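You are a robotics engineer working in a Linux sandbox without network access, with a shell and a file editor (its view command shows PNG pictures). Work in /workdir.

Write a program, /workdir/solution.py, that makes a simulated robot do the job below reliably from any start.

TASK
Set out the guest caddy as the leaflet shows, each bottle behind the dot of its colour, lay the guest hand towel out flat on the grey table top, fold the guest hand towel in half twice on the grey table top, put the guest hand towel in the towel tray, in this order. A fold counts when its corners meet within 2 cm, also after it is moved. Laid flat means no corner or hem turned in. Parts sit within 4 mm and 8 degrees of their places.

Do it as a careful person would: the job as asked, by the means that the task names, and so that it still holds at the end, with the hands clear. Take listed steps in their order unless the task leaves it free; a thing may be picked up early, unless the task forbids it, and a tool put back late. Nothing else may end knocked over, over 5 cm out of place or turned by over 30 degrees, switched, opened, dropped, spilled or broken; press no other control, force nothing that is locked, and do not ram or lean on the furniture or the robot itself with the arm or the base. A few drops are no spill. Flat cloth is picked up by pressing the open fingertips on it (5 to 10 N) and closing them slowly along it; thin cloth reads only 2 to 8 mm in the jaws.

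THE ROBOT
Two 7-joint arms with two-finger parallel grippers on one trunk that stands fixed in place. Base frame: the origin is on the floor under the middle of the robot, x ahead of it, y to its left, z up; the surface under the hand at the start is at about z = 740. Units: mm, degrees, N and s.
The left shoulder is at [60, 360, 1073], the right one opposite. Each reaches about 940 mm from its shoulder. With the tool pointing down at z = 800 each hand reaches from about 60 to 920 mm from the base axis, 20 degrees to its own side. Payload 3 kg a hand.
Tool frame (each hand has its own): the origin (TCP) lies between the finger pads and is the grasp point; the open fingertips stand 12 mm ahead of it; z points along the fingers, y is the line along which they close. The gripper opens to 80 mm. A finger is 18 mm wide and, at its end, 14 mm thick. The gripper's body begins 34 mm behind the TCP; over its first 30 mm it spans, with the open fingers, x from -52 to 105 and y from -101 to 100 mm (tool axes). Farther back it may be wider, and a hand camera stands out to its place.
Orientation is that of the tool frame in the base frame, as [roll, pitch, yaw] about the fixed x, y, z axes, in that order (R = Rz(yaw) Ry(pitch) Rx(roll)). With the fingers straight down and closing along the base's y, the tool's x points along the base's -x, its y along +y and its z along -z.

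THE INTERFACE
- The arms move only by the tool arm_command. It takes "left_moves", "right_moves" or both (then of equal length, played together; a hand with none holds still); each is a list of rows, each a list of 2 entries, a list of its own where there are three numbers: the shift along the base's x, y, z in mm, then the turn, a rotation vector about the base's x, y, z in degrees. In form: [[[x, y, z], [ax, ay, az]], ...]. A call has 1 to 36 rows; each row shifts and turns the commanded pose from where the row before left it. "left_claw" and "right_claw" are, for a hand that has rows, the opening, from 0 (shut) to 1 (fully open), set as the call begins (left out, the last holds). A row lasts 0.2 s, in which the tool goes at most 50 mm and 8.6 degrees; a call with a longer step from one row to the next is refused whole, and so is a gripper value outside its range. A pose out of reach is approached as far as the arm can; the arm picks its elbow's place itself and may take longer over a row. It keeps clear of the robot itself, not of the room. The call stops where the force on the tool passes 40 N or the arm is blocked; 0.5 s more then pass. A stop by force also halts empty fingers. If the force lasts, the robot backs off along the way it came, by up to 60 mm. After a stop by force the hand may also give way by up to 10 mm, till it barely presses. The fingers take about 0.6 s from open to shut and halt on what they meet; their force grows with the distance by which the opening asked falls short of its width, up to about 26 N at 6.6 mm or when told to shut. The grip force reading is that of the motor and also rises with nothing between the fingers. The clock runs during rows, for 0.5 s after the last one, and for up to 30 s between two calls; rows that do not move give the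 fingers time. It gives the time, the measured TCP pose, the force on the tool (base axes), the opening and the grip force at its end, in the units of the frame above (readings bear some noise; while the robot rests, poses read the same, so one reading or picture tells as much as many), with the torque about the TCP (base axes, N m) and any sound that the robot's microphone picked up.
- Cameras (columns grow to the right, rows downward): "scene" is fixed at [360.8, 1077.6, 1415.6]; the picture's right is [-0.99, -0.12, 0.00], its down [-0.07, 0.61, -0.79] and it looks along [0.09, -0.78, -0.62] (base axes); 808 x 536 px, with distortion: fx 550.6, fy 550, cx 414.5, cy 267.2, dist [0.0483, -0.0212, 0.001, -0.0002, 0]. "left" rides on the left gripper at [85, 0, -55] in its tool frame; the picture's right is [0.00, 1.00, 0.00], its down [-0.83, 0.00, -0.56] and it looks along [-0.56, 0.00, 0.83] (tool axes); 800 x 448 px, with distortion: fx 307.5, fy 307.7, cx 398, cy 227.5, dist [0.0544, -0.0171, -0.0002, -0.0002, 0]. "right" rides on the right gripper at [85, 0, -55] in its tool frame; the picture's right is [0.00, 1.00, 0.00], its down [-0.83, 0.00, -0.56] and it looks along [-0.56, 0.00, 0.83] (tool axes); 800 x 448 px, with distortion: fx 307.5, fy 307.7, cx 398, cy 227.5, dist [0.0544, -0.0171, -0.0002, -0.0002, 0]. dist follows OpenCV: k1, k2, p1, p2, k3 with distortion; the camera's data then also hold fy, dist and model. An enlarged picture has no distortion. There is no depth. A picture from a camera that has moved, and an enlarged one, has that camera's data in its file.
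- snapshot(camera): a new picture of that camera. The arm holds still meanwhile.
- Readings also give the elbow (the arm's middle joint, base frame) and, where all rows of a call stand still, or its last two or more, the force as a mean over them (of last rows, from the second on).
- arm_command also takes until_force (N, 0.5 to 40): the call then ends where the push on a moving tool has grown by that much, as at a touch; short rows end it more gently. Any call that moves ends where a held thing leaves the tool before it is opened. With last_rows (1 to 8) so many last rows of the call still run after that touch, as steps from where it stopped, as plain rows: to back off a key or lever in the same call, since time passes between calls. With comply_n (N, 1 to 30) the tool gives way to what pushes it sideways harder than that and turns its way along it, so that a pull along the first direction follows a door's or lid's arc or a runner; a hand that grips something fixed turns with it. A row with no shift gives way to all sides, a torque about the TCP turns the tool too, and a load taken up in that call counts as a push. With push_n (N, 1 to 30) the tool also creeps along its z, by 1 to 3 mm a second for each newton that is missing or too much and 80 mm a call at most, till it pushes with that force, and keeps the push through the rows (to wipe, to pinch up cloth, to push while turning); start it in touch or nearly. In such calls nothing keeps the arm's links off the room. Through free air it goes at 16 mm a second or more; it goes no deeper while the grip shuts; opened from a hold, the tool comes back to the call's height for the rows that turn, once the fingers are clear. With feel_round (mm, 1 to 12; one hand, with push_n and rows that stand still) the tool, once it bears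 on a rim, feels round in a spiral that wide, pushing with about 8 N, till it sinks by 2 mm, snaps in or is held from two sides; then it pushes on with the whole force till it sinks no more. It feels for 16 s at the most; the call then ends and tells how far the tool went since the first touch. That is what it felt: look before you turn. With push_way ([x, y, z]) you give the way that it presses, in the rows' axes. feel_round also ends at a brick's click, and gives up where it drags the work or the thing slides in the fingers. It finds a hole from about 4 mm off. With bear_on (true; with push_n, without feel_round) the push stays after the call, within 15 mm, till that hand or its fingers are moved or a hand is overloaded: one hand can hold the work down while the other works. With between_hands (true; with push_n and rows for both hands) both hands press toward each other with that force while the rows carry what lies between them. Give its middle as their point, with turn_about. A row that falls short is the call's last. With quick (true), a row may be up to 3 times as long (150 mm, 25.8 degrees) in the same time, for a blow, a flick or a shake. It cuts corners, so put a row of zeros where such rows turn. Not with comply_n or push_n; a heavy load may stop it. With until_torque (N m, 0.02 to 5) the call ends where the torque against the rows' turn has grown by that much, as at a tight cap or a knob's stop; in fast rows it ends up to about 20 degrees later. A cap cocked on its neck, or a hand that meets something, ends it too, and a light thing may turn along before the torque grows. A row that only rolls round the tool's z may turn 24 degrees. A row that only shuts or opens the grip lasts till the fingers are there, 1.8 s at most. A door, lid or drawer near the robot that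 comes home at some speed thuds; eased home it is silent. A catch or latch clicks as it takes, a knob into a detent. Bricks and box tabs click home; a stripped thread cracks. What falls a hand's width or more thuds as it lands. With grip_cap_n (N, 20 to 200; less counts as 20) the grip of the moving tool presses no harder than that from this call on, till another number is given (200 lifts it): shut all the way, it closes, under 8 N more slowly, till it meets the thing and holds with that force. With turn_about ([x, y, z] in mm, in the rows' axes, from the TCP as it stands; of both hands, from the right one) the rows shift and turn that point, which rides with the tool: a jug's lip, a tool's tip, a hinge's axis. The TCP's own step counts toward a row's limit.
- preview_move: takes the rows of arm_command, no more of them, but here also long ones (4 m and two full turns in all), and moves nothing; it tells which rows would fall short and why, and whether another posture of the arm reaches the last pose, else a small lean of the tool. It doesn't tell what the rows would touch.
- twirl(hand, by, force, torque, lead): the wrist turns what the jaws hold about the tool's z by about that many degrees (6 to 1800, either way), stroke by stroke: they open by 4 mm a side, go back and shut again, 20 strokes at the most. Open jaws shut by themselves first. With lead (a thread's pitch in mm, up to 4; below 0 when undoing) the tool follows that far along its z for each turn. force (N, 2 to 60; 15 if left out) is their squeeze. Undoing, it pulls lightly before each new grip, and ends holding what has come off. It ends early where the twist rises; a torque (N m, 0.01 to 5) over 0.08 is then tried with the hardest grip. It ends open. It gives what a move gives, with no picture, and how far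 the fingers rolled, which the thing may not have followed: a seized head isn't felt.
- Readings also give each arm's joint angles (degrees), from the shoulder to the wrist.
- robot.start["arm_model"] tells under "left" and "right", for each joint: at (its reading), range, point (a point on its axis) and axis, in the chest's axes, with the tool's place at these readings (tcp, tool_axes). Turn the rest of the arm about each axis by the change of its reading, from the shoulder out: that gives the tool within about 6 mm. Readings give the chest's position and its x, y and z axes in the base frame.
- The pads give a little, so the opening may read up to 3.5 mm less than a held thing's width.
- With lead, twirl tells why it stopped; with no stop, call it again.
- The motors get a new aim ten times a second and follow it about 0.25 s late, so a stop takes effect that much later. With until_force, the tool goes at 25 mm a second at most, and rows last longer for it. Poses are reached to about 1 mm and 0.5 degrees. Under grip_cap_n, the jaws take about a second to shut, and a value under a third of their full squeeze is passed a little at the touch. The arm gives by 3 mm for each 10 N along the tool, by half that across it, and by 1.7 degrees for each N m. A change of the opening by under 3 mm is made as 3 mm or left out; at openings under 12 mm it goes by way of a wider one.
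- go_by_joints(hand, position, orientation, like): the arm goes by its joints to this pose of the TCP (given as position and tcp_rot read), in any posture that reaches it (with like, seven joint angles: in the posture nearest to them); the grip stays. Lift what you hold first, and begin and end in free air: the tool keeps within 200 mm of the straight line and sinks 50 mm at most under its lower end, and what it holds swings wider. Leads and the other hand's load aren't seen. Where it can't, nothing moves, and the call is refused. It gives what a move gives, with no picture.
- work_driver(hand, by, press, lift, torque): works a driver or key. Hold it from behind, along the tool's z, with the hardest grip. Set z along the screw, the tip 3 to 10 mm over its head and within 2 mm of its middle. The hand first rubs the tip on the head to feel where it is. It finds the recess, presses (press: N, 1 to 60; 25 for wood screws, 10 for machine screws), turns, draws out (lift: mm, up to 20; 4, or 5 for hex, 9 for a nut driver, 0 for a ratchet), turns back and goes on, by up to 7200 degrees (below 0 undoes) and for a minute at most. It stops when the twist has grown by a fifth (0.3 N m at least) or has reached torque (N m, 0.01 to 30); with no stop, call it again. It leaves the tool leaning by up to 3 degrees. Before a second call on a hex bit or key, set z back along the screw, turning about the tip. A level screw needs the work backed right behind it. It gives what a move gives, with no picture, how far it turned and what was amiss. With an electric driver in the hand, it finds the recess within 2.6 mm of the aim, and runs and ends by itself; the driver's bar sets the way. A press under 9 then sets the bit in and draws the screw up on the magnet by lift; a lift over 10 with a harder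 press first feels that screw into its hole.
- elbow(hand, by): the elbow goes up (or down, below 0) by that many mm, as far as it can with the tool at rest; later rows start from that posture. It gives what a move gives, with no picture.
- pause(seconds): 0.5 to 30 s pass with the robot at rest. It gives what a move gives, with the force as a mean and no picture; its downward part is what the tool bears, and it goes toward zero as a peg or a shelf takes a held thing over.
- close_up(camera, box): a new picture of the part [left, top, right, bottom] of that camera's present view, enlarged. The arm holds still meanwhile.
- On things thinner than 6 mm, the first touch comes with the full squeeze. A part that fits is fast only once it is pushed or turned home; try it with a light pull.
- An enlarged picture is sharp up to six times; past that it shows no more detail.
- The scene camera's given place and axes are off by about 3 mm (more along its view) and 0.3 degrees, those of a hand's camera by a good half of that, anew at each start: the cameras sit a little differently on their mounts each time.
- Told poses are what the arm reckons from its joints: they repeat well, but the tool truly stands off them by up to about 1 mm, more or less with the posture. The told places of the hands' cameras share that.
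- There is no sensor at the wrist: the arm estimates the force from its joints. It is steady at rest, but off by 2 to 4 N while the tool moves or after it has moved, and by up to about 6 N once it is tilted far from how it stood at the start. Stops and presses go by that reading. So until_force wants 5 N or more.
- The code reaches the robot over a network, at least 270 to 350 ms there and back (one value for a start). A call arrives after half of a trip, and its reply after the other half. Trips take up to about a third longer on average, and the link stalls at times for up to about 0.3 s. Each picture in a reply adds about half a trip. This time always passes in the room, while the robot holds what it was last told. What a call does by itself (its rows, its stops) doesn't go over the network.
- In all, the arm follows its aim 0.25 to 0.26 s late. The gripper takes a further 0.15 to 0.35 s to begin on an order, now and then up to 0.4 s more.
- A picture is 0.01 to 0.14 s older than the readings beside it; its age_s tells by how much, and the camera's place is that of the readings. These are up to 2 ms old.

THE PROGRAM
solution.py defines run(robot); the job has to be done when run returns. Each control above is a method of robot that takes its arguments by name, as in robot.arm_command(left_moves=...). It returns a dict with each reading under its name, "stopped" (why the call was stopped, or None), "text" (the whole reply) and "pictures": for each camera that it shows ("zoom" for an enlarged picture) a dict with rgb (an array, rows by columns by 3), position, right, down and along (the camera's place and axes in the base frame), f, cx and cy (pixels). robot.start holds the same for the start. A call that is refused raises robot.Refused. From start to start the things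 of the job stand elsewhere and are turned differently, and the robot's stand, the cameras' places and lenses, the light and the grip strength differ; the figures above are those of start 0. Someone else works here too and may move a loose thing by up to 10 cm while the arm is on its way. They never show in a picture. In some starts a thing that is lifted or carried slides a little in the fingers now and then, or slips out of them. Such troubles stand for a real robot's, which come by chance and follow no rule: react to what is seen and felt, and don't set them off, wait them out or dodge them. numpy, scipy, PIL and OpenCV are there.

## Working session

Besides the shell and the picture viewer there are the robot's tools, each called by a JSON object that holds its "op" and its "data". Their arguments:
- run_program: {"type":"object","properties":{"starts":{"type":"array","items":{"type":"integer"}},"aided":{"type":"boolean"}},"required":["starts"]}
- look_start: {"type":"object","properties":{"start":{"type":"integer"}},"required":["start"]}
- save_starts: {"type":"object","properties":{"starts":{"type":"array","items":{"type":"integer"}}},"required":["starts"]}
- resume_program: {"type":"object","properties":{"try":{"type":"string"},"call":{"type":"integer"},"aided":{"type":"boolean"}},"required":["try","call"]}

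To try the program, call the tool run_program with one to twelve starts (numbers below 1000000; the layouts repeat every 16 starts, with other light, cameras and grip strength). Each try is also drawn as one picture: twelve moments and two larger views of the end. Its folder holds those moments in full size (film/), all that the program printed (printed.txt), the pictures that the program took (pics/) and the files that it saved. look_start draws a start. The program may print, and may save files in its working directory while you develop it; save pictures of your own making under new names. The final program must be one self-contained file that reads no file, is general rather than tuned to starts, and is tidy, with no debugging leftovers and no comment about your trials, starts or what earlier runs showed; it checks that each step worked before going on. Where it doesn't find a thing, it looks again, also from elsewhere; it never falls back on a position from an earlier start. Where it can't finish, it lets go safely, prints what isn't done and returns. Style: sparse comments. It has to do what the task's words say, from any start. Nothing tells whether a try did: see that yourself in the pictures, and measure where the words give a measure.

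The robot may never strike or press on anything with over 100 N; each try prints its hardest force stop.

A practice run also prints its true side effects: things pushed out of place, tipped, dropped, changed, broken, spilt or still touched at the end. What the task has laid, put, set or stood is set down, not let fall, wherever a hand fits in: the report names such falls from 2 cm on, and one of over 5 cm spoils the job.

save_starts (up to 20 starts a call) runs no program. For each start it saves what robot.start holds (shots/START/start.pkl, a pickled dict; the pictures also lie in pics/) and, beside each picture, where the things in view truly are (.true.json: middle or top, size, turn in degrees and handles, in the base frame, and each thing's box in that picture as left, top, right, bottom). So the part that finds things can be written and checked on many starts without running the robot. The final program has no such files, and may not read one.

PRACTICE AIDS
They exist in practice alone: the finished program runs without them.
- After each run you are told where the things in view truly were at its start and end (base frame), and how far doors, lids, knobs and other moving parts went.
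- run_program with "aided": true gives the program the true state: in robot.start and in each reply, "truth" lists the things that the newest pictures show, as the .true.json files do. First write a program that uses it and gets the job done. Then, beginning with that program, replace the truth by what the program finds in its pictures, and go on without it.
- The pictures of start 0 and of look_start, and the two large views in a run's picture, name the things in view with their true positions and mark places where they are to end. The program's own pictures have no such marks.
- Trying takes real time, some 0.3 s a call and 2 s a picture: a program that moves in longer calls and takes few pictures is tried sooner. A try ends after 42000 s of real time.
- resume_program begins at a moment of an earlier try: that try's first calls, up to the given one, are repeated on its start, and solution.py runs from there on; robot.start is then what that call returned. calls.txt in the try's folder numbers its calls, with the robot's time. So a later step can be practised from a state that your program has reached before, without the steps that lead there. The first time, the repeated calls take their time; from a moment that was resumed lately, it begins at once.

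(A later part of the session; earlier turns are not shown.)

```bash
cd /workdir; cp solution.py /tmp/solution_dev_034.py; cat src/*.py > solution.py; sed -n 300,485p src/g_towel.py
```

```text
                if cost < math.inf:
                    rated.append((cost + crowding(pose, 60, blocks), {hand: pose}))
            if rated and min(rated, key=cost_of)[0] < rank + 15:
                break
        return next((poses for cost, poses in sorted(rated, key=cost_of)[:6] if cost < math.inf and self.hover(poses)), None)

    # ---- handling

    def approach(self, poses, *later):
        """Paths to over these poses, if the hands can go on from there through the later ones."""
        for aside in (set(HANDS) - set(poses), HANDS):
            for hand in aside:
                self.bench.park(hand)
            paths = self.arms.routes(eased(raised(poses, 95)), self.bench.headroom())
            if self.arms.can_follow({hand: paths[hand] + [step[hand] for step in (poses, *later)] for hand in poses}):
                return paths
        return None

    def hover(self, poses, *later):
        paths = self.approach(poses, *later)
        return paths and self.arms.follow(paths, gap=80)

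    def pinch(self, poses, pinch):
        arms, near = self.arms, raised(poses, 3 + 2.4 * pinch.layers)
        arms.follow(together(eased(raised(poses, 65)), *[raised(poses, 42)] * 3), gap=pinch.gap)
        arms.follow(together(near), 8, until_force=9)
        if all(arms.pose(hand)[2] < near[hand][2] + 8 for hand in poses):
            arms.follow(together(*[raised(poses, -ARM_GIVE)] * 2), 0.8 + 0.4 * pinch.layers, grip_cap_n=20)
            self.squeeze({hand: inward_of(pose, pinch) for hand, pose in poses.items()}, pinch)
        self.misses = 0 if self.holds(poses) else self.misses + 1
        return not self.misses or self.release(poses, pinch.gap)

    def squeeze(self, inward, pinch):
        """Closes by steps, while the hands follow so that the inner fingers stay where they are."""
        gaps = (pinch.gap, 0.72 * pinch.gap, 0.46 * pinch.gap, 0)
        for wide, narrow, sink in zip(gaps, gaps[1:], (slope_of(pinch), slope_of(pinch) / 2, 0)):
            shift = (wide - max(narrow, 3 * pinch.taken)) / 4
            self.arms.command({hand: [[(shift * vec(way, -sink)).tolist(), [0, 0, 0]]] * 2 + [STILL]
                               for hand, way in inward.items()}, narrow)
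        self.arms.command({hand: [[[0, 0, 5], [0, 0, 0]]] + [STILL] * 2 for hand in inward}, 0)

    def pleat(self, poses):
        """Feels down onto the cloth and pinches it."""
        self.arms.hold(poses, gap=60)
        low = {hand: moved(pose, z=TABLE + 2.5 - carry(frame_of(pose), fingers(60))[:, 2].min()) for hand, pose in poses.items()}
        self.arms.follow(together(low), 5, until_force=6)
        self.arms.hold(poses, 4, push_n=7)
        self.arms.hold(poses, 6, gap=0, push_n=7, grip_cap_n=20)
        return self.holds(poses) or self.release(poses)

    def holds(self, hands):
        return all(1.2 < self.arms.gap(hand) < 27 for hand in hands)

    def held(self, hands):
        return {hand: self.arms.pose(hand) for hand in hands}

    def carry(self, *steps, step=25):
        paths = together(*steps)
        self.arms.follow(paths, step)
        return not self.arms.now["stopped"] and self.arms.lag(paths) < 25 and self.holds(paths)

    def release(self, hands, gap=50, shift=(0, 0)):
        rows = [STILL] * 3 + [[[*map(float, vec(shift) / 3), 0], [0, 0, 0]]] * (3 if any(shift) else 1)
        self.arms.command(dict.fromkeys(hands, rows), max(gap, *(self.arms.gap(hand) + 8 for hand in hands)))
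        poses = self.held(hands)
        self.arms.follow(together(raised(poses, 25), eased(raised(poses, 100))), 20)
        return False

    def diagonal(self, hand):
        onward = unit(vec(LENGTH, 200))
        return trailing([hand], 0, self.near + (15, -100), onward, 440)

    def put_down(self):
        """After a slip, whatever is still held is trailed down toward the robot."""
        hands = [hand for hand in HANDS if self.holds([hand])]
        if hands and self.arms.pose(hands[0])[2] > TABLE + 70:
            hand = hands[0]
            self.bench.park(OTHER[hand])
            self.carry(*[step for step in self.diagonal(hand)[4:] if step[hand][2] < self.arms.pose(hand)[2] + 30])
        self.where = self.near + (180, 0)
        return self.release(hands[:1] or HANDS)

    def draw_taut(self, half):
        """Parts the hands till the hem between them pulls; gives half their distance."""
        self.arms.follow(together(abreast(HANDS, 190, self.near + (150, 0), 280)), 2, until_force=6)
        return max(half, np.subtract(*[tips_of(self.arms.pose(hand)) for hand in HANDS])[1] / 2 - 2)

    def lay(self, poses, doubled):
        """Lifts the pinched towel till it hangs, and trails it down onto the site.
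        If the hands hold it doubled, the free end is laid where they can take it next."""
        lifted = eased(raised(poses, 50))
        half = np.clip(norm(np.subtract(*map(tips_of, poses.values()))) / 2 - 8, 110, 122)
        if not self.carry(lifted, *swing(lifted, abreast(HANDS, half, self.near + (150, 0), 280)), step=35):
            return self.put_down()
        half, spare = self.draw_taut(half), 100 * doubled
        if half > 148:
            origin, length = self.crosswise_site(), WIDTH
            steps = trailing(HANDS, min(half, 170), origin, AHEAD, WIDTH + 25)
        else:
            origin, length = self.near, LENGTH - spare
            steps = trailing(HANDS, half, origin, AHEAD, LENGTH, spare)
            self.hint = [origin + (length - 30, WIDTH / 2 * side) for side in (1, -1)], -2
        steps = [clear_of(self.bench.blocks(), step) for step in steps]
        if not (self.carry(*swing(self.held(HANDS), steps[0]), step=35) and self.carry(*steps[1:])):
            return self.put_down()
        self.where, self.hem_end = origin + (length / 2, 0), 180.0
        return self.release(HANDS, 32, -36 * AHEAD)

    def shake_out(self, outline):
        """Lets the towel hang from one hand, and trails it down."""
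        poses = self.packet and outline.is_rectangle(*SHAPES[2], self.hem_end) and self.take_corner(outline)
        if not poses:
            poses = self.plain_grip(outline, outline.points[np.argmax(outline.points @ (1, self.sideways))])
            if not poses:
                raise GiveUp("the towel is out of reach")
            if not self.pleat(poses):
                return
        (hand, pose), self.packet = *self.held(poses).items(), False
        lifted, steps = [eased({hand: moved(pose, z=z)}) for z in (60, 300)], self.diagonal(hand)
        if not (self.carry(*lifted, *swing(lifted[1], steps[0]), step=35) and self.carry(*steps[1:])):
            return self.put_down()
        self.where = self.near + (180, 0)
        self.release(poses)

    def drag(self, outline, spot, shift):
        """Draws the cloth near the spot over the table."""
        poses = self.plain_grip(outline, spot)
        if poses and self.pleat(poses):
            lifted = raised(self.held(poses), 12)
            self.carry(lifted, eased({hand: moved(pose, shift) for hand, pose in lifted.items()}), step=15)
            self.release(poses, 70)
        return poses is not None

    def draw_in(self, outline, first, second):
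        """Draws a hem that can't be pinched to where both hands have room at it."""
        blocks, ends, shifts = self.bench.blocks(), np.array([first.at, second.at]), lattice((-160, 160), (-160, 160), step=20)
        places, body = ends + shifts[:, None], outline.points[::10] + 0.7 * shifts[:, None]
        room, clear = (np.min([block.beside(points) for block in blocks], (0, 2)) for points in (places, body))
        outside = places - places.clip((max(self.bench.edge + 50, 385), -270), (700, 270))
        cost = (norm(shifts, axis=1) + 3 * norm(outside, axis=2).sum(1) + 4 * (70 - room).clip(0) + 4 * (10 - clear).clip(0)
                + 8 * (self.bench.edge + 15 - body[..., 0].min(1)).clip(0))
        shift = shifts[np.argmin(cost + 1000 * (norm(shifts, axis=1) < 35))]
        self.hint = ends + shift, -2.5
        return self.drag(outline, ends.mean(0) + 65 * left_of(unit(second.at - first.at)), shift + 30 * unit(shift))

    def draw_aside(self):
        """Draws the towel away from the caddy, and off the parts that it covers."""
        outline, middle = self.look(), self.bench.caddy[:2, 3]
        nearest = outline.points[norm(outline.points - middle, axis=1).argmin()]
        away = unit(unit(outline.middle - nearest) + (0, 1))
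        self.drag(outline, nearest + 95 * unit(outline.middle - nearest), 130 * away)

    def spread(self, outline):
        """One round toward a flat towel: it is laid by the likeliest hem."""
        (spots, weight), self.hint = self.hint, ([], 0)

        def doubt(hem):
            return hem[0] + weight * all(any(norm(end.at - spot) < 75 for spot in spots) for end in hem[1:])

        pinch, hems = deeper(SINGLE, self.misses), sorted(outline.hems(), key=doubt)[:8]
        if outline.is_rectangle(*SHAPES[1]) and self.peels < 2:
            pinch, hems = TOP_LAYER._replace(outer=TOP_LAYER.outer + 1 + 2 * self.peels), [(0, *outline.end_corners(self.hem_end))]
            self.peels += 1
        elif self.packet or any(outline.is_rectangle(*SHAPES[1], ahead) for ahead in (0, 90)):
            hems = []
        if self.misses > 3 or self.misses and outline.points[:, 0].min() < self.bench.edge:
            hems = []
        for hem in hems:
            ends, second_best = hem[1:], doubt(hem) > doubt(hems[0]) + 0.7
            if second_best and outline.area < 0.7 and self.slides < 2:
                self.slides += 1
                if self.draw_in(outline, *hems[0][1:]):
                    return
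            poses = next(filter(self.hover, self.hem_grips(*ends, pinch)), None)
            if poses:
                self.slides, self.hint = 0, ([end.at for end in ends], 2 * self.misses - 1)
                if not self.pinch(poses, pinch):
                    return
                doubled = max(map(self.arms.gap, HANDS)) > 4.85 + 0.7 * pinch.layers
                if doubled and pinch.layers > 1:
                    return self.release(HANDS, pinch.gap)
                self.hint, self.peels = ([], 0), self.peels * doubled
                return self.lay(poses, doubled)
        self.misses = self.slides = self.peels = 0
        self.shake_out(outline)
```

```bash
cd /workdir; cat dev/w0.py dev/w8.py dev/w9.py; cat dev/mk.sh; ls runs | sed 's/_start.*//' | uniq -c
```

```text
import random
rnd=random.SystemRandom()
def tw():
    t=SPY.truth.get('guest hand towel'); return np.array(t['own_corners'],float) if t else np.zeros((4,3))
def twlog(tag):
    t=SPY.truth.get('guest hand towel')
    log(SPY.n,SPY.t,tag,*((np.int32(t['own_corners']).tolist(),t['lies_open'],t['top_z']) if t else ()))
def jaw(A,h): return [np.int32(carry(np.linalg.inv(A.frame(h)),x).round()).tolist() for x in tw() if norm(x-A.frame(h)[:3,3])<55 and x[2]>765]
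def who(c,C):
    d=norm(C[:,:2]-c.at,axis=1); return int(d.argmin()) if d.min()<14 else '-'
def heights(A,h,inw):
    F=A.frame(h); g=A.gap(h); t=carry(F,[(0,g/2+3,12),(0,-g/2-3,12)]); t=t[np.argsort(-t[:,:2]@inw)]; return (t[:,2]-740).round(1).tolist()
def I(x): return np.int32(np.round(x)).tolist()
NOTE={}
def trace_towel():
    trace(Towel,'choose_site',lambda s:f'{s.near} {s.far} {s.sideways} edge {s.bench.edge:.0f}')
    trace(Towel,'pinch',lambda s,p,g:f'L{g.layers}/{g.taken} d{g.depth} gap{[NOTE.pop("gap"+h,None) for h in p]} {[NOTE.pop(h,None) for h in p]} pitch{[I(p[h][4:]@way(p[h][3])) for h in p]} at{[I(p[h][:2]) for h in p]}',False)
    trace(Towel,'pleat',lambda s,p:f'{[s.arms.gap(h) for h in p]} {[I(s.arms.pose(h)) for h in p]}',False)
    for n in ('put_down','drag','shake_out','scatter','transfer','draw_aside'): trace(Towel,n,args=False)
    trace(Towel,'draw_taut')
    fq=Towel.squeeze
    def squeeze(s,inward,pinch):
        for h in inward: NOTE[h]=heights(s.arms,h,inward[h]),I(s.arms.now[h+'_contact_force'][2])
        fq(s,inward,pinch)
        for h in inward: NOTE['gap'+h]=s.arms.gap(h)
    Towel.squeeze=squeeze
    f=Towel.sight
    def sight(s,c,o,l,w):
        r=f(s,c,o,l,w); C=tw()
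        if w==25 or not r: log(SPY.n,' sight',w,r and [I(r[h]-c[h]) for h in r],'jaw',[jaw(s.arms,h) for h in HANDS],[s.arms.gap(h) for h in HANDS])
        return r
    Towel.sight=sight
    g=Towel.spread
    def spread(s,o):
        log('   hems',' '.join(f'{who(a,tw())}{who(b,tw())}:{d:.1f}' for d,a,b in o.hems()[:4])); return g(s,o)
    Towel.spread=spread
    fg=Towel.gauge
    def gauge(s,hand,target,normals,layers):
        r=fg(s,hand,target,normals,layers); C=tw(); C=C[norm(C[:,:2]-target,axis=1)<70]; C=C[np.argsort(C[:,2])]
        log(SPY.n,' gauge',hand[0],layers,r and (I(r[0]),I(r[1])),'truth low..top',[I(normals@(c[:2]-target))+[int(c[2]-740)] for c in C]); return r
    Towel.gauge=gauge
def sides(o,a=0):
    q=o.quad(a); return q is not None and I(norm(q-np.roll(q,1,0),axis=1))
def loose(b):
    b.rest=[Block(t['centre'],t['foot_top_z'][1],vec(t['size'][:2])/2,t['yaw']) for n,t in SPY.truth.items() if n in NAMES.values() and 'brush' not in n or n=='toothbrush rest']
def flat(T,rounds=6):
    for k in range(rounds+1):
        o=T.look(); twlog(f'look a{o.area:.2f} {sides(o)}')
        if o.is_rectangle(*SHAPES[0]): return o
        if k<rounds: T.spread(o)
def spreadof(C): return I(max(norm(a-b) for a in C for b in C))
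def trayerr(b):
    t=SPY.truth.get('towel tray')
    return t and b.tray is not None and (I(b.tray[:2,3]-t['centre'][:2]),I(wrap(heading(b.tray[:,0])-t['yaw']-90,0,180)))
def state(T):
    C=tw()[T.order]; X=way(T.hem_end); N=np.array([X,T.sideways*left_of(X)])
    return [I([*(N@(c-C[0])[:2]),c[2]-740]) for c in C[1:]],spreadof(C[:,:2])
_in=Towel.inspect
def inspect(T,o):
    r=_in(T,o); tray=T.in_tray(o.middle)
    if hasattr(T,'order'): log(SPY.n,SPY.t,'INSP','tray' if tray else 'table',r and I(r[2]@r[1]),*state(T),sides(o,T.hem_end),*(['low',I(r[2]@(r[0]+r[1]-LOW[0])),I(LOW[0]-tw()[T.order[0],:2])] if r and LOW[0] is not None else [])); LOW[0]=None
    return r
Towel.inspect=inspect
_sq=Towel.square_up
LOW=[None]
def square_up(T,o,low=None):
    LOW[0]=low; r=_sq(T,o,low); log(SPY.n,SPY.t,'TRAY' if T.in_tray(o.middle) else 'ERR2',r<20,round(r,1) if r<99 else None,*state(T),'redone',T.redone); return r
Towel.square_up=square_up
_ff=Towel.first_fold
def first_fold(T,o):
    C=tw(); i=np.argsort(C[:,0]); B,A=(sorted(j,key=lambda k:-C[k,1]*T.sideways) for j in(i[:2],i[2:])); T.order=[A[0],B[0],B[1],A[1]]
    r=_ff(T,o); C=tw()[T.order]; f=vec(1,T.sideways,1)
    log(SPY.n,SPY.t,'ERR1',r,I((C[1]-C[0])*f),I((C[2]-C[3])*f),round(T.apart[0],1)); return r
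Towel.first_fold=first_fold
_lk=Towel.look
def look(T,layers=1):
    if SPY.t>LIMIT: raise GiveUp('time')
    o=_lk(T,layers); twlog(f'look a{o.area:.2f} {sides(o,T.hem_end)}'); return o
Towel.look=look
_lay=Towel.lay
def lay(T,p,d): log('   lay short' if d else '   lay sure'); return _lay(T,p,d)
Towel.lay=lay
LIMIT=950
def bt(s):
    t,c=SPY.truth.get('guest toothbrush'),SPY.truth['guest caddy']; F=upright(c['centre'],TABLE,c['yaw']+90)
    return t and f"true{(carry(np.linalg.inv(F),t['centre'])[:2]-(36.6,-98)).round()} z{t['foot_top_z'][0]} tilt{t['tilt']} yaw{I(wrap(t['yaw']-c['yaw']))} caddy{c['centre'][:2]} est{s.bench.caddy[:2,3]}"

_dj=do_job
def do_job(*a):
    try: _dj(*a); log(SPY.n,SPY.t,'DONE',a[1])
    except Exception:
        import traceback; log('CRASH',traceback.format_exc()[-500:]); raise
_run=run
@guarded
def run(robot):
    trace_towel(); trace(Caddy,'set_out',args=False); trace(Caddy,'put_in'); trace(Caddy,'look_over'); trace(Caddy,'plan',args=False); trace(Caddy,'see_brush_in_hole',lambda s,v:bt(s),False); trace(Towel,'crosswise_site')
    trace(Caddy,'is_home',lambda s,p,v:f'{tr(p.name)} seat{s.seat(p)[:2,3]}')
    _run(robot)

LIMIT=700
_full=run
def brushloop(robot):
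    trace(Caddy,'set_out',args=False); trace(Caddy,'put_in'); trace(Caddy,'plan',args=False); trace(Caddy,'see_brush_in_hole',lambda s,v:bt(s),False)
    trace(Caddy,'is_home',lambda s,p,v:f'{tr(p.name)} seat{s.seat(p)[:2,3]}')
    b=Bench(robot); C=Caddy(b); v=b.get_bearings(); C.read_dots(v); br=C.brush; A=b.arms
    C.set_out(v)
    fg,fl=Caddy.grasp,Caddy.let_go
    def grasp(s,p,h,pose):
        r=fg(s,p,h,pose); b.eyes.look(h); log('    gripped',r,A.gap(h),I(A.pose(h)-vec(s.seat(br)[:3,3],0,0,0)),bt(s)); return r
    def let_go(s,h):
        b.eyes.look(h); log('    placed',I(A.pose(h)-vec(s.seat(br)[:3,3],0,0,0)),I(A.now[h+'_contact_force']),bt(s)); fl(s,h)
    Caddy.grasp,Caddy.let_go=grasp,let_go
    while SPY.t<LIMIT+60 and br.home:
        seat=C.seat(br); yaw=rnd.choice([45,-45,90,180,20,0]); R=turn(*(rnd.choice([3,5])*way(rnd.uniform(0,360)))); ab=carry(seat,(0,0,13))
        goal=rigid(R,ab-R@ab)@seat@upright((0,0),0,yaw); log('PERTURB',yaw,np.degrees(R[:2,2]))
        plan=C.checked(C.options(br,br.frame,[goal],C.obstacles(br)))
        if plan and A.travel(plan.hand,moved(plan.pick,z=HOVER)) and fg(C,br,plan.hand,plan.pick):
            A.move(plan.hand,moved(plan.pick,z=2),moved(plan.place,z=2),step=5); A.settle(plan.hand,plan.place); fl(C,plan.hand)
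        C.right_brush()
@guarded
def run(robot):
    y=[t for t in robot.start['truth'] if t['name']=='towel tray' and 'centre' in t]; y=vec(y[0]['centre'][:2]) if y else vec(0,0)
    if any(norm(y-p)<12 for p in ((681,420),(449,557),(603,386),(592,119))):
        globals()['LIMIT']=800; return _full(robot._r)
    trace_towel()
    b=Bench(robot); b.get_bearings(); loose(b); T=Towel(b)
    try:
        while 1: r=T.put_away(); log(SPY.n,SPY.t,'DONE',r); T.redone=0; T.shunned=[]
    except GiveUp as e: log('GIVEUP',e)
#!/bin/bash
cd /workdir; fs=""; for f in "$@"; do fs="$fs dev/$f.py"; done; cat src/*.py dev/dbg.py dev/c3.py $fs > solution.py; python -m py_compile solution.py && wc -l solution.py
      1 002
      1 003
      1 004
      2 005
      9 006
     10 007
     12 010
     12 011
     12 012
     12 013
     12 014
      1 015
     12 016
     12 017
     12 018
     12 019
     12 020
      1 021
     12 022
     12 023
      1 024
      1 025
      1 026
     12 027
     12 028
     12 029
     12 030
     12 031
     12 032
     12 034
```

```bash
cd /workdir; for d in runs/034_*; do echo "== $d"; grep -E "ERR1|INSP" $d/log.txt | cut -c1-170; done
```

```text
== runs/034_start144
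75 183.9 ERR1 0 [-4, 8, 5] [4, 15, 5] 26.3
157 399.1 ERR1 1 [-7, 11, 7] [7, 18, 7] 15.9
216 519.3 ERR1 0 [-10, 14, 6] [21, 25, -3] 31.5
263 625.1 ERR1 1 [-2, 8, 5] [10, 20, 18] 12.0
== runs/034_start145
50 112.5 ERR1 0 [-48, 9, 25] [-41, 13, 16] 62.7
95 211.6 ERR1 0 [-57, 13, 17] [-36, 12, 17] 64.4
== runs/034_start146
52 127.5 ERR1 1 [3, 1, 5] [0, 7, 6] 6.3
83 195.1 INSP table [9, 25] [[3, 1, 8], [-2, 17, 26], [-5, -1, 30]] 18 [209, 161, 206, 144] low [-2, 11] [3, 9]
99 224.1 INSP table [2, 22] [[3, 1, 8], [-4, 17, 26], [1, -1, 20]] 19 [209, 160, 207, 147]
115 252.9 INSP table [2, 23] [[3, 1, 8], [-4, 17, 25], [5, -3, 19]] 22 [208, 160, 205, 148]
131 280.7 INSP table [2, 18] [[3, 2, 8], [-4, 18, 24], [6, 3, 20]] 18 [207, 159, 208, 147]
156 330.0 INSP tray [-2, 23] [[6, -6, 15], [-3, 14, 27], [9, -9, 22]] 26 [212, 161, 205, 151]
172 359.2 INSP tray [0, 22] [[6, -6, 15], [-2, 15, 27], [5, -8, 37]] 24 [212, 159, 210, 151]
188 388.3 INSP tray [1, 26] [[6, -6, 15], [-3, 16, 26], [4, -8, 24]] 26 [211, 161, 202, 152]
204 418.6 INSP tray [-3, 24] [[5, -4, 14], [-5, 19, 26], [7, -6, 31]] 27 [210, 160, 204, 152]
220 448.4 INSP tray [-2, 26] [[6, -5, 15], [-4, 17, 26], [8, -8, 36]] 28 [210, 159, 201, 152]
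236 477.2 INSP tray [-4, 23] [[5, -5, 14], [-4, 17, 26], [8, -6, 34]] 27 [209, 149, 213, 152]
240 484.8 INSP tray [-3, 24] [[5, -5, 14], [-4, 17, 26], [8, -6, 34]] 27 [215, 165, 214, 158]
== runs/034_start148
404 829.1 ERR1 1 [14, 5, 14] [26, 11, 20] 14.1
== runs/034_start149
266 524.8 ERR1 0 [-3, 9, 11] [19, 14, 5] 31.8
312 632.4 ERR1 0 [-8, 10, 14] [29, 19, 1] 36.8
360 744.5 ERR1 0 [-1, 4, 17] [9, 13, 8] 26.5
== runs/034_start150
59 137.8 ERR1 1 [-3, 11, 1] [11, 16, 15] 13.9
90 205.6 INSP table [14, 20] [[-3, 12, 6], [3, 14, 17], [-6, -3, 28]] 19 [205, 159, 206, 145] low [2, 10] [5, 6]
106 234.5 INSP table [9, 18] [[-3, 12, 6], [3, 15, 17], [1, -3, 34]] 18 [207, 158, 208, 146]
122 263.3 INSP table [2, 26] [[-4, 12, 6], [2, 15, 16], [5, -4, 36]] 19 [206, 160, 216, 147]
138 293.2 INSP table [2, 59] [[-5, 11, 6], [-1, 14, 15], [6, -18, 49]] 33 [206, 160, 208, 148]
142 299.3 INSP table [8, 62] [[-5, 11, 6], [-1, 14, 15], [6, -18, 49]] 33 [215, 169, 217, 155]
240 559.0 ERR1 1 [2, 8, 8] [-1, 10, 17] 6.3
270 626.8 INSP table [12, 26] [[3, 8, 9], [-6, 22, 15], [-5, 0, 23]] 23 [209, 164, 207, 143] low [0, 16] [2, 10]
286 661.8 INSP table [4, 18] [[2, 8, 9], [-8, 20, 15], [2, 5, 24]] 22 [211, 159, 210, 148]
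== runs/034_start151
55 130.1 ERR1 0 [-53, 7, 24] [-39, 5, 15] 45.8
== runs/034_start153
51 119.2 ERR1 1 [2, 10, 8] [2, 10, 15] 11.0
81 185.6 INSP table [7, 18] [[1, 10, 8], [-2, 17, 18], [-3, -1, 26]] 18 [206, 159, 205, 145] low [-2, 17] [4, 1]
85 191.9 INSP table [8, 19] [[1, 10, 8], [-2, 17, 18], [-3, -1, 26]] 18 [214, 167, 214, 151]
144 337.1 ERR1 0 [-2, 11, 15] [34, 24, 1] 40.7
192 440.8 ERR1 1 [-4, 14, 12] [3, 16, 11] 18.0
222 508.5 INSP table [17, 23] [[-3, 15, 6], [-3, 24, 11], [-18, 2, 34]] 27 [203, 165, 205, 148] low [2, 19] [-4, 7]
226 515.1 INSP table [17, 22] [[-3, 15, 6], [-3, 24, 11], [-18, 2, 34]] 27 [213, 173, 214, 155]
306 722.7 ERR1 0 [-5, 11, 16] [18, 12, 9] 23.8
== runs/034_start154
57 126.2 ERR1 0 [-3, 9, 7] [7, 17, 5] 20.5
105 228.0 ERR1 0 [-1, 10, 7] [16, 16, 0] 29.4
151 327.2 ERR1 0 [2, 7, 7] [28, 22, 3] 34.8
197 428.4 ERR1 0 [-7, 10, 7] [17, 13, 6] 24.5
243 528.8 ERR1 1 [-1, 5, 7] [8, 8, 4] 12.9
273 601.5 INSP table [6, 21] [[-1, 5, 9], [1, 9, 18], [-2, -11, 27]] 20 [207, 156, 205, 144] low [-2, 11] [7, -2]
289 631.8 INSP table [3, 21] [[-2, 5, 9], [1, 8, 18], [1, -11, 26]] 19 [207, 155, 208, 145]
305 662.2 INSP table [3, 21] [[-2, 6, 9], [0, 7, 18], [3, -11, 27]] 18 [206, 156, 208, 146]
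321 692.6 INSP table [2, 22] [[-2, 4, 9], [0, 6, 19], [5, -12, 27]] 19 [207, 155, 209, 145]
== runs/034_start155
55 130.8 ERR1 1 [1, 5, 5] [-7, 8, 12] 9.0
87 211.0 INSP table [8, 19] [[1, 5, 8], [-8, 9, 18], [-4, -9, 28]] 18 [206, 155, 208, 145] low [0, 6] [3, 3]
106 265.7 INSP table [2, 21] [[1, 4, 8], [-7, 8, 17], [1, -12, 23]] 22 [209, 152, 211, 148]
125 320.9 INSP table [2, 23] [[1, 5, 8], [-9, 8, 16], [7, -13, 14]] 26 [209, 155, 207, 149]
141 357.5 INSP table [2, 20] [[1, 5, 8], [-8, 9, 15], [10, -11, 16]] 27 [209, 153, 212, 148]
167 409.1 INSP tray [2, 26] [[3, 1, 15], [-8, 9, 21], [11, -19, 19]] 34 [212, 156, 205, 149]
183 439.7 INSP tray [1, 23] [[3, 0, 15], [-8, 8, 20], [12, -16, 21]] 31 [212, 154, 206, 151]
199 469.8 INSP tray [-2, 26] [[3, 0, 15], [-8, 9, 20], [13, -21, 20]] 37 [211, 154, 200, 151]
215 499.1 INSP tray [1, 26] [[3, 1, 15], [-8, 9, 20], [7, -17, 20]] 31 [211, 154, 206, 152]
231 529.8 INSP tray [0, 30] [[3, 0, 15], [-10, 10, 20], [5, -21, 19]] 34 [211, 156, 206, 152]
247 559.6 INSP tray [1, 26] [[3, 0, 15], [-10, 11, 20], [1, -16, 20]] 29 [210, 155, 199, 152]
251 567.0 INSP tray [61, 29] [[3, 0, 15], [-10, 11, 20], [1, -16, 20]] 29 [216, 161, 214, 157]
== runs/034_start158
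== runs/034_start159
352 744.9 ERR1 1 [4, 12, 6] [11, 17, 17] 15.6
382 810.2 INSP table [11, 23] [[3, 12, 9], [10, 16, 14], [4, -9, 37]] 26 [206, 158, 209, 145] low [4, 16] [8, 0]
```

```bash
cd /workdir; ls -lt --time-style=full-iso dev | head -90 | awk '{print $7,$9,$5}' | cut -c1-8,19- | column -c 200; grep -n "LENGTH, WIDTH =" src/*.py; grep -il -E "ridge|tent|middle line|centre line|lengthwise" dev/* 2>/dev/null; ls *.md notes* 2>/dev/null
```

```text
bash: column: command not found
```

```bash
cd /workdir; cat src/a_base.py src/f_outline.py src/h_main.py; cat dev/dbg.py dev/c3.py
```

```text
"""Sets out the guest caddy, then lays out, folds and puts away the guest hand towel.

A pose is [x, y, z, yaw, lean x, lean y]: the tool points down, is turned by yaw (at 0 its camera
is on the robot's side), and its fingers then lean toward (lean x, lean y) by that many degrees.
"""
import copy
import itertools
import math
from collections import namedtuple

import cv2
import numpy as np
from scipy.optimize import minimize
from scipy.spatial import cKDTree
from scipy.spatial.transform import Rotation

TABLE = 740.0
HANDS = ("left", "right")
SIDE = {"left": 1, "right": -1}
OTHER = {"left": "right", "right": "left"}
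SHOULDER = {"left": np.array([60.0, 360, 1073]), "right": np.array([60.0, -360, 1073])}
CAMERA_AT = np.array([85.0, 0, -55])
FINGERTIP = 12.0
DOWNWARD = np.diag([-1.0, 1, -1])
STILL = [[0, 0, 0], [0, 0, 0]]
norm = np.linalg.norm


class GiveUp(Exception):
    """A step can't be finished."""


# ---------------------------------------------------------------- geometry

def vec(*parts):
    return np.hstack(parts).astype(float)


def unit(v):
    return v / np.maximum(norm(v, axis=-1, keepdims=True), 1e-9)


def heading(v):
    return math.degrees(math.atan2(v[1], v[0]))


def way(angle):
    angle = np.radians(angle)
    return np.stack([np.cos(angle), np.sin(angle)], -1)


def left_of(v):
    return np.stack([-v[..., 1], v[..., 0]], -1)


def wrap(angle, middle=0.0, span=360.0):
    return (angle - middle + span / 2) % span - span / 2 + middle


def cost_of(option):
    return option[0]


def turn(x=0.0, y=0.0, z=0.0):
    return cv2.Rodrigues(np.radians(vec(x, y, z)))[0]


def rigid(rotation, origin):
    frame = np.eye(4)
    frame[:3, :3], frame[:3, 3] = rotation, origin
    return frame


def upright(xy, z=TABLE, yaw=0.0):
    return rigid(turn(z=yaw), vec(xy[:2], z))


def stands(frame):
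    return frame[2, 2] > 0.7


def carry(frame, points):
    return np.asarray(points) @ frame[:3, :3].T + frame[:3, 3]


def at_height(xy, z):
    xy = np.asarray(xy, float)
    return np.concatenate([xy, np.full(xy.shape[:-1] + (1,), float(z))], -1)


def axes(pose):
    return turn(pose[5], -pose[4]) @ turn(z=pose[3]) @ DOWNWARD


def frame_of(pose):
    return rigid(axes(pose), pose[:3])


def azimuth(hand, xy):
    return heading(xy[:2] - SHOULDER[hand][:2])


def easy_yaw(hand, xy, yaw, span=360.0):
    """The equivalent yaw nearest to the middle of the last joint's range."""
    return wrap(yaw, azimuth(hand, xy) - 45 * SIDE[hand], span)


def pose_of(hand, frame):
    z = frame[:3, 2]
    lean = unit(z[:2]) * math.degrees(math.atan2(norm(z[:2]), -z[2]))
    yaw = heading((turn(lean[1], -lean[0]).T @ frame[:3, :3] @ DOWNWARD)[:, 0])
    return vec(frame[:3, 3], easy_yaw(hand, frame[:3, 3], yaw), lean)


def moved(pose, xy=(0, 0), z=0.0):
    return pose + vec(xy, z, 0, 0, 0)


def tips_at(xy, z, yaw=0.0, lean=(0, 0)):
    pose = vec(xy, z, yaw, lean)
    pose[:3] -= FINGERTIP * axes(pose)[:, 2]
    return pose


def stretch(hand, pose):
    """Distance from the shoulder to the wrist."""
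    z = axes(pose)[:, 2]
    d = SHOULDER[hand] - (pose[:3] - 207 * z)
    along = d @ z
    return math.hypot(along, math.sqrt(max(d @ d - along ** 2, 0)) - 88)


def strain(hand, pose):
    """0 for an easy pose, more toward the arm's limits, infinite beyond them."""
    length = stretch(hand, pose)
    twist = abs(pose[3] - azimuth(hand, pose) + 45 * SIDE[hand])
    if not 222 < length < 686 or twist > 155:
        return math.inf
    return 0.5 * max(0, 270 - length, length - 640) + 0.3 * max(0, twist - 110) + 2 * max(0, twist - 147)


# ---------------------------------------------------------------- obstacles

class Block:
    """An upright prism on the table: a rectangle, grown by a radius."""

    def __init__(self, middle, top, half=(0, 0), yaw=0.0, radius=0.0):
        self.middle, self.top, self.half, self.radius = vec(middle[:2]), top, vec(half), radius
        self.axes = turn(z=yaw)[:2, :2]

    def beside(self, xy):
        q = np.abs((xy - self.middle) @ self.axes) - self.half
        return norm(np.maximum(q, 0), axis=-1) + np.minimum(q.max(-1), 0) - self.radius

    def distance(self, points, far=40.0):
        points = points[points[:, 2] < self.top + far]
        if not len(points):
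            return far
        side, above = self.beside(points[:, :2]), points[:, 2] - self.top
        outside = np.hypot(np.maximum(side, 0), np.maximum(above, 0))
        return (outside + np.minimum(np.maximum(side, above), 0)).min()


class Heap(Block):
    """Discs round these spots."""

    def __init__(self, spots, top, radius):
        super().__init__((0, 0), top, radius=radius)
        self.spots = cKDTree(spots)

    def beside(self, xy):
        return self.spots.query(xy)[0] - self.radius


def lattice(*spans, step=14.0):
    lines = [np.linspace(a, b, math.ceil(abs(b - a) / step) + 1) for a, b in spans]
    return np.stack(np.meshgrid(*lines, indexing="ij"), -1).reshape(-1, len(spans))


PALM = np.vstack([
    lattice((-20, 20), (-101, 101), (-34, -34)),
    lattice((-24, 24), (-101, 101), (-60, -60), step=24),
    lattice((-32, 32), (-101, 101), (-95, -95), step=32),
    lattice((-52, -28), (-35, 35), (-85, -45), step=24),
    lattice((45, 106), (-21, 21), (-80, -40), step=21),
    *[at_height(r * way(np.arange(0, 360, 30)), z) for r, z in ((50, -105), (55, -150), (62, -200), (62, -250))],
])


def fingers(gap):
    one = np.vstack([lattice((-9, 9), (gap / 2, gap / 2 + thick), (z, z), step=9)
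                     for z, thick in ((12, 14), (-5, 15), (-18, 21), (-30, 26))])
    return np.vstack([one, one * (1, -1, 1)])


def crowding(pose, gap, blocks, gripped=(), room=12.0):
    """0 where the hand has room, more as it nears things, infinite where it would touch."""
    frame = frame_of(pose)
    palm, tips = carry(frame, PALM), carry(frame, fingers(gap))
    if palm[:, 2].min() < TABLE + 4 or tips[:, 2].min() < TABLE + 0.5:
        return math.inf
    whole = np.vstack([palm, tips])
    gaps = np.array([b.distance(whole) for b in blocks] + [b.distance(palm) + 6 for b in gripped] + [room])
    return math.inf if gaps.min() < 0.5 else float(np.sum(np.maximum(room - gaps, 0) ** 2) * 40 / room ** 2)


# ---------------------------------------------------------------- arms

class Arms:
    def __init__(self, robot):
        self.robot, self.now = robot, robot.start

    def frame(self, hand):
        rotation = Rotation.from_euler("xyz", self.now[hand + "_tcp_rot"], degrees=True)
        return rigid(rotation.as_matrix(), self.now[hand + "_position"])

    def pose(self, hand):
        return pose_of(hand, self.frame(hand))

    def gap(self, hand):
        return self.now[hand + "_finger_gap"]

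    def rows(self, paths, step, swing):
        """Rows that take each hand through its list of poses, all hands in time."""
        paths = {hand: [self.pose(hand), *path] for hand, path in paths.items()}
        rows = {hand: [] for hand in paths}
        for legs in zip(*[zip(path, path[1:]) for path in paths.values()]):
            count = max(math.ceil(max(norm((b - a)[:3]) / step, (abs(b[3] - a[3]) + norm((b - a)[4:])) / swing, 1))
                        for a, b in legs)
            for hand, (a, b) in zip(paths, legs):
                poses = np.linspace(a, b, count + 1)
                for p, q in zip(poses, poses[1:]):
                    spin = Rotation.from_matrix(axes(q) @ axes(p).T).as_rotvec(degrees=True)
                    rows[hand].append([(q - p)[:3].tolist(), spin.tolist()])
        return rows

    def command(self, rows, gap=None, **options):
        for hand, moves in rows.items():
            options[hand + "_moves"] = moves
            if gap is not None:
                options[hand + "_claw"] = min(gap, 80) / 80
        self.now = self.robot.arm_command(**options)
        return not self.now["stopped"]

    def hold(self, hands, rows=1, gap=None, **options):
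        return self.command({hand: [STILL] * rows for hand in hands}, gap, **options)

    def follow(self, paths, step=48.0, gap=None, **options):
        """True if the hands went all the way."""
        rows = self.rows(paths, step, 8.4)
        for i in range(0, max(map(len, rows.values())), 36):
            if not self.command({hand: moves[i:i + 36] for hand, moves in rows.items()}, gap, **options):
                return False
        if self.lag(paths) > 2.5 and not options:
            self.hold(paths)
        return self.lag(paths) < 8

    def lag(self, paths):
        return max(norm((self.pose(hand) - path[-1])[:3]) for hand, path in paths.items())

    def move(self, hand, *poses, **options):
        return self.follow({hand: poses}, **options)

    def settle(self, hand, pose):
        for _ in range(3):
            error = self.pose(hand) - pose
            if norm(error[:3]) < 0.4 and norm(error[3:]) < 0.4:
                break
            self.move(hand, pose, pose)

    def route(self, hand, start, goal, height):
        """Up, round the shoulder at no less than that height, and down."""
        first, last = start.copy(), goal.copy()
        first[2], last[2] = max(start[2], height), max(goal[2], height)
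        shoulder = SHOULDER[hand][:2]
        path = []
        for share in np.linspace(0, 1, math.ceil(norm((last - first)[:2]) / 140) + 1)[1:]:
            pose = first + share * (last - first)
            radius = np.interp(share, (0, 1), [norm(p[:2] - shoulder) for p in (first, last)])
            angle = np.interp(share, (0, 1), [azimuth(hand, p) for p in (first, last)])
            pose[:2] = shoulder + radius * way(angle)
            path.append(pose)
        return [first] * bool(first[2] > start[2] + 1) + path + [goal] * bool(last[2] > goal[2] or not path)

    def travel(self, hand, goal, height=890.0, **options):
        if self.move(hand, *self.route(hand, self.pose(hand), goal, height), **options):
            return True
        return not self.now["stopped"] and min(self.pose(hand)[2], goal[2]) >= height and self.by_joints(hand, goal)

    def by_joints(self, hand, goal, **options):
        turns = Rotation.from_matrix(axes(goal)).as_euler("xyz", degrees=True)
        try:
            self.now = self.robot.go_by_joints(hand=hand, position=goal[:3].tolist(), orientation=turns.tolist(), **options)
        except self.robot.Refused:
            return False
        return self.lag({hand: [goal]}) < 8

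    def routes(self, goals, height):
        paths = {hand: self.route(hand, self.pose(hand), goal, height) for hand, goal in goals.items()}
        return {hand: path + path[-1:] * (max(map(len, paths.values())) - len(path)) for hand, path in paths.items()}

    def can_follow(self, paths):
        rows = self.rows(paths, 400, 60)
        try:
            reply = self.robot.preview_move(**{hand + "_moves": moves for hand, moves in rows.items()})
        except self.robot.Refused:
            return False
        return "every row is in reach" in reply["text"]




# ---------------------------------------------------------------- the towel's outline

WIDTH, LENGTH, LAYER = 297.0, 411.0, 6.0
Corner = namedtuple("Corner", "at inward angle doubt step")


def line_through(points):
    """The middle, direction and scatter of points along a line."""
    middle = points.mean(0)
    _, spread, axis = np.linalg.svd(points - middle, full_matrices=False)
    return middle, axis[0] * np.sign(axis[0] @ (points[-1] - points[0]) + 1e-9), spread[1] / math.sqrt(len(points))


def crossing(a, u, b, v):
    return a + u * ((b - a) @ left_of(v)) / (u @ left_of(v) + 1e-9)


class Outline:
    """The rim of the towel on the table, anticlockwise in steps of 2 mm, where it lies so many layers deep."""

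    def __init__(self, view, layers=1):
        self.points, self.seen, self.area, self.corners = np.zeros((0, 2)), np.zeros(0, bool), 0.0, []
        mask = cv2.morphologyEx(np.uint8(view.mask("purple")) & view.open, cv2.MORPH_CLOSE, np.ones((3, 3)))
        bulk = cv2.morphologyEx(mask, cv2.MORPH_OPEN, np.ones((15, 15)))
        _, pieces = cv2.connectedComponents(mask)
        spots = view.onto(np.argwhere(bulk[::4, ::4])[:, ::-1] * 4, TABLE) if bulk[::4, ::4].any() else np.zeros((0, 2))
        near = pieces[::4, ::4][bulk[::4, ::4] > 0][(np.abs(spots - (560, 50)) < (440, 700)).all(1)]
        if len(near) < 40:
            return
        large = cv2.resize(np.float32(pieces == np.bincount(near).argmax()), None, fx=3, fy=3)
        rims = cv2.findContours(np.uint8(large > 0.5), cv2.RETR_EXTERNAL, cv2.CHAIN_APPROX_NONE)[0]
        pixels = (max(rims, key=len)[:, 0] - 1) / 3
        high, low = view.onto(pixels, TABLE + LAYER * layers), view.onto(pixels, TABLE + 1)
        sense = np.sign(cv2.contourArea(np.float32(high), True))
        inward = sense * left_of(np.roll(high, -12, 0) - np.roll(high, 12, 0))
        points = np.where(((view.eye[:2] - high) * inward).sum(1, keepdims=True) < 0, low, high)[::int(sense)]
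        points = np.mean([np.roll(points, k, 0) for k in range(-3, 4)], 0)
        run = np.cumsum(norm(points - np.roll(points, 1, 0), axis=1))
        at = np.arange(0, run[-1], 2.0)
        self.points = np.column_stack([np.interp(at, run, c) for c in points.T])
        seen = cv2.erode(view.open, np.ones((7, 7)))[view.index(pixels)][::int(sense)]
        self.seen = np.interp(at, run, seen) > 0.99
        self.area = cv2.contourArea(np.float32(self.points)) / (WIDTH * LENGTH)
        self.find_corners()

    def find_corners(self):
        """A corner of the towel is square and sharp, between straight hems; a fold seldom is all that."""
        points = self.points
        before, after = unit(points - np.roll(points, 10, 0)), unit(np.roll(points, -10, 0) - points)
        bend = np.degrees(np.arctan2((left_of(before) * after).sum(1), (before * after).sum(1)))
        for i in np.flatnonzero((bend > 45) & (bend >= np.max([np.roll(bend, k) for k in range(-10, 11)], 0))):
            arms = [points.take(i + np.arange(*span), 0, mode="wrap") for span in ((-17, -2), (3, 18))]
            if self.seen.take(i + np.arange(-9, 10), mode="wrap").all():
                (a, u, first), (b, v, second) = map(line_through, arms)
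                angle, tip = 180 - wrap(heading(v) - heading(u), 90), crossing(a, u, b, v)
                blunt = norm(points.take(i + np.arange(-4, 5), 0, mode="wrap") - tip, axis=1).min()
                doubt = abs(angle - 88) / 15 + blunt / 3 + (first + second) / 1.5
                self.corners.append(Corner(tip if blunt < 6 else points[i], unit(v - u), angle, doubt, i))

    def plain_spot(self, step):
        middle, along, _ = line_through(self.points.take(step + np.arange(-12, 13), 0, mode="wrap"))
        return Corner(middle, left_of(along), 180.0, 3.5, step % len(self.points))

    def hems(self):
        """(doubt, first end, second end) for stretches of the rim that may be a short hem, likeliest first."""
        pairs, found = list(itertools.permutations(self.corners, 2)), []
        for corner in self.corners:
            pairs += [(corner, self.plain_spot(corner.step + 140)), (self.plain_spot(corner.step - 140), corner)]
        for a, b in pairs:
            chord, rim = norm(a.at - b.at), 2 * ((b.step - a.step) % len(self.points))
            if 190 < chord < 420:
                misfit = min(abs(rim - WIDTH), abs(rim - LENGTH) + 30) / 20 + (rim - chord) / 40
                found.append((a.doubt + b.doubt + misfit, a, b))
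        return sorted(found, key=lambda hem: hem[0])

    @property
    def middle(self):
        return (self.points.min(0) + self.points.max(0)) / 2

    def inside(self, xy):
        return cv2.pointPolygonTest(np.float32(self.points), tuple(xy), True)

    def square_corner(self, xy, yaw, within):
        """Where the outermost layers near xy end, for a corner that points toward yaw; None if it isn't in view."""
        near = np.flatnonzero(norm(self.points - xy, axis=1) < within)
        if not len(near):
            return None
        tip = near[np.argmax(self.points[near] @ way(yaw))]
        steps = tip + np.arange(-14, 15)
        rim, normals = self.points.take(steps, 0, mode="wrap"), way(yaw + vec(-45, 45))
        corner = (rim @ normals.T).max(0) @ normals
        good = self.seen.take(steps[7:-7], mode="wrap").all() and norm(corner - self.points[tip]) < 19
        return corner if good else None

    def quad(self, ahead=0.0):
        """Looking that way, the corners at the far right, far left, near left and near right; None if it has no four."""
        yaws = wrap(cv2.minAreaRect(np.float32(self.points))[2], ahead, 90) + vec(-45, 45, 135, 225)
        corners = [self.square_corner(self.middle, yaw, LENGTH) for yaw in yaws]
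        return None if any(corner is None for corner in corners) else np.array(corners)

    def end_corners(self, ahead):
        quad = self.quad(ahead)
        return [Corner(quad[i], unit(unit(quad[[i - 1, i + 1]] - quad[i]).sum(0)), 90.0, 0.0, 0) for i in (0, 1)]

    def is_rectangle(self, depth, width, slack, ahead=0.0):
        quad = self.quad(ahead)
        if quad is None:
            return False
        lengths = norm(quad - np.roll(quad, 1, 0), axis=1)
        filled = self.area * WIDTH * LENGTH / cv2.contourArea(np.float32(quad))
        return np.abs(lengths - [depth, width] * 2).max() < slack and abs(filled - 1) < 0.07


def top_corner(view, near, normals, layers):
    """The corner of the uppermost layer: going outward along either normal, it ends at the first dark line."""
    steps, ends = np.arange(-70.0, 36.0), vec(-25, -25)
    for k in (0, 1, 0, 1):
        beside = ends[1 - k] - np.arange(7, 24, 2)
        spots = near + steps[:, None, None] * normals[k] + beside[:, None] * normals[1 - k]
        pixels = np.float32(view.pixels(at_height(spots, TABLE + LAYER * layers)))
        profile = np.log(cv2.remap(np.float32(view.image[..., 0]), pixels, None, cv2.INTER_LINEAR).clip(0.02))
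        dark = np.flatnonzero(np.median(profile[:-4] - profile[4:], 1) > 0.14)
        if not len(dark):
            return None
        ends[k] = steps[dark[0] + 3]
    return near + ends @ normals


# ---------------------------------------------------------------- the job

def do_job(bench, undone):
    caddy = Caddy(bench)
    view = bench.get_bearings()
    caddy.read_dots(view)
    towel = Towel(bench)
    undone["caddy"] = caddy.set_out(view)
    for _ in range(2):
        if undone["caddy"]:
            towel.draw_aside()
            undone["caddy"] = caddy.set_out()
    undone["towel"] = [] if towel.put_away() else ["its corners meeting within 2 cm"]
    caddy.look_over()
    undone["caddy"] = caddy.set_out()


def run(robot):
    bench = Bench(robot)
    undone = {"caddy": [part.name for part in bench.parts], "towel": ["folding it and putting it in the tray"]}
    try:
        do_job(bench, undone)
    except Exception as reason:
        print("Stopped:", reason)
    bench.clear_hands()
    print("\n".join(f"Not done, {job}: {', '.join(what)}" for job, what in undone.items() if what) or "Done.")
import time
np.set_printoptions(suppress=True,precision=1,linewidth=200)
def log(*a):
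    with open('log.txt','a') as f: f.write(' '.join(map(str,a))+'\n')
class Spy:
    def __init__(s,r): s._r=r; s.start=r.start; s.Refused=r.Refused; s.truth={}; s.n=0; s.t=0; s.note(r.start)
    def note(s,r):
        for t in r.get('truth') or []:
            if 'centre' in t or t['name']=='grey table top': s.truth[t['name']]=t
        s.seen=[t['name'] for t in r.get('truth') or []]
    def __getattr__(s,n):
        f=getattr(s._r,n)
        def g(**k):
            try: r=f(**k)
            except s.Refused as e:
                log('  REFUSED',n,e); raise
            s.n+=1; s.t=r.get('t',s.t)
            if 'pictures' in r and r['pictures']:
                s.note(r)
                if r.get('truth'):
                    import json; json.dump(r['truth'],open(f'truth_{s.n:03d}.json','w'))
            if n=='preview_move':
                if 'every row is' not in r['text']: log('  PREVIEW',s.n,r['text'][:260])
            elif r.get('stopped'): log('  STOP',s.n,s.t,r['stopped'][:160])
            for a in r:
                if 'out of reach' in a: log('  SHORT',s.n,s.t,a,r[a])
            return r
        return g

def guarded(f):
    def run(robot):
        global SPY
        SPY=Spy(robot)
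        try: f(SPY)
        except Exception:
            import traceback; log('CRASH',traceback.format_exc()[-900:])
    return run
NAMES={'green bottle':'guest shampoo bottle','yellow bottle':'guest conditioner bottle','pink bottle':'guest lotion bottle','beaker':'guest beaker','toothbrush':'guest toothbrush','soap dish':'guest soap dish','soap':'guest soap'}
SPY=None
def short(a):
    if isinstance(a,Part): return a.name
    if isinstance(a,Plan): return f'Plan({a.cost:.0f} {a.hand} {a.pick.round()} {a.place.round()})'
    if isinstance(a,np.ndarray) and a.shape==(4,4): return f'F{a[:3,3]}{Rotation.from_matrix(a[:3,:3]).as_euler("xyz",degrees=True)}'
    if isinstance(a,(View,Shape)): return '.'
    if isinstance(a,(list,tuple)): return '['+' '.join(map(short,a[:4]))+']'
    if isinstance(a,(float,np.floating)): return f'{a:.2f}'
    return str(a)
def tr(n):
    t=SPY.truth.get(NAMES.get(n,n)); return t and f"T{t['centre'][:2]} z{t['foot_top_z'][0]} tilt{t['tilt']} yaw{t['yaw']}"+('' if NAMES.get(n,n) in SPY.seen else '?')
LAST=[]
_fit=fit
def fit(*a,**k):
    r=_fit(*a,**k); LAST.append(round(r[1],2)); return r
def trace(cls,name,extra=lambda s,*a:'',args=True):
    f=getattr(cls,name)
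    def g(s,*a,**k):
        n=len(LAST); t0=time.process_time(); r=f(s,*a,**k); dt=time.process_time()-t0
        log(SPY.n,SPY.t,name,*(short(x) for x in a if args or isinstance(x,Part)),'->',short(r),LAST[n:][:5] or '',extra(s,*a),f'cpu{dt:.0f}' if dt>2 else ''); return r
    setattr(cls,name,g)
def err(s,p,*a):
    t=SPY.truth.get(NAMES[p.name]); return 'None '+str(tr(p.name)) if p.frame is None or not t else f'err{p.middle()-t["centre"]}'
def trace_caddy():
    trace(Caddy,'detect',err); trace(Caddy,'recover',err); trace(Caddy,'carrying_height',args=False); trace(Caddy,'see_brush_in_hole',lambda s,*a:tr('toothbrush')); trace(Caddy,'plan'); trace(Caddy,'pick',lambda s,p,pl:f'gap {s.arms.gap(pl.hand)} {tr(p.name)}',False)
    trace(Caddy,'gauge',lambda s,p,h,held,v:f'from {short(held)} gap {s.arms.gap(h)} {tr(p.name)}',False); trace(Caddy,'gauge_brush',args=False); trace(Caddy,'lower',args=False)
    trace(Caddy,'is_home',lambda s,p,v:f'{tr(p.name)} seat{s.seat(p)[:2,3]} caddy{s.bench.caddy[:2,3]} {tr("guest caddy")}'); trace(Caddy,'set_down',args=False); trace(Caddy,'set_out')
    trace(Bench,'get_bearings',lambda s:f'{short(s.caddy)} {short(s.leaflet)} {short(s.tray)} {s.edge}')
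    f=Caddy.refit
    def refit(s,p,v,**k):
        r=f(s,p,v,**k)
        if not r or v.eye[2]<1100: log(SPY.n,'  refit',p.name,r,LAST[-1],err(s,p))
        return r
    Caddy.refit=refit
    f2=Bench.spot_caddy
    def sc(s,*a):
        n=len(LAST); r=f2(s,*a); t=SPY.truth.get('guest caddy')
        if len(LAST)>n+1 or LAST[-1]<.6: log(SPY.n,'  spot_caddy',r,LAST[n:],t and s.caddy is not None and s.caddy[:2,3]-t['centre'][:2])
        return r
    Bench.spot_caddy=sc
```

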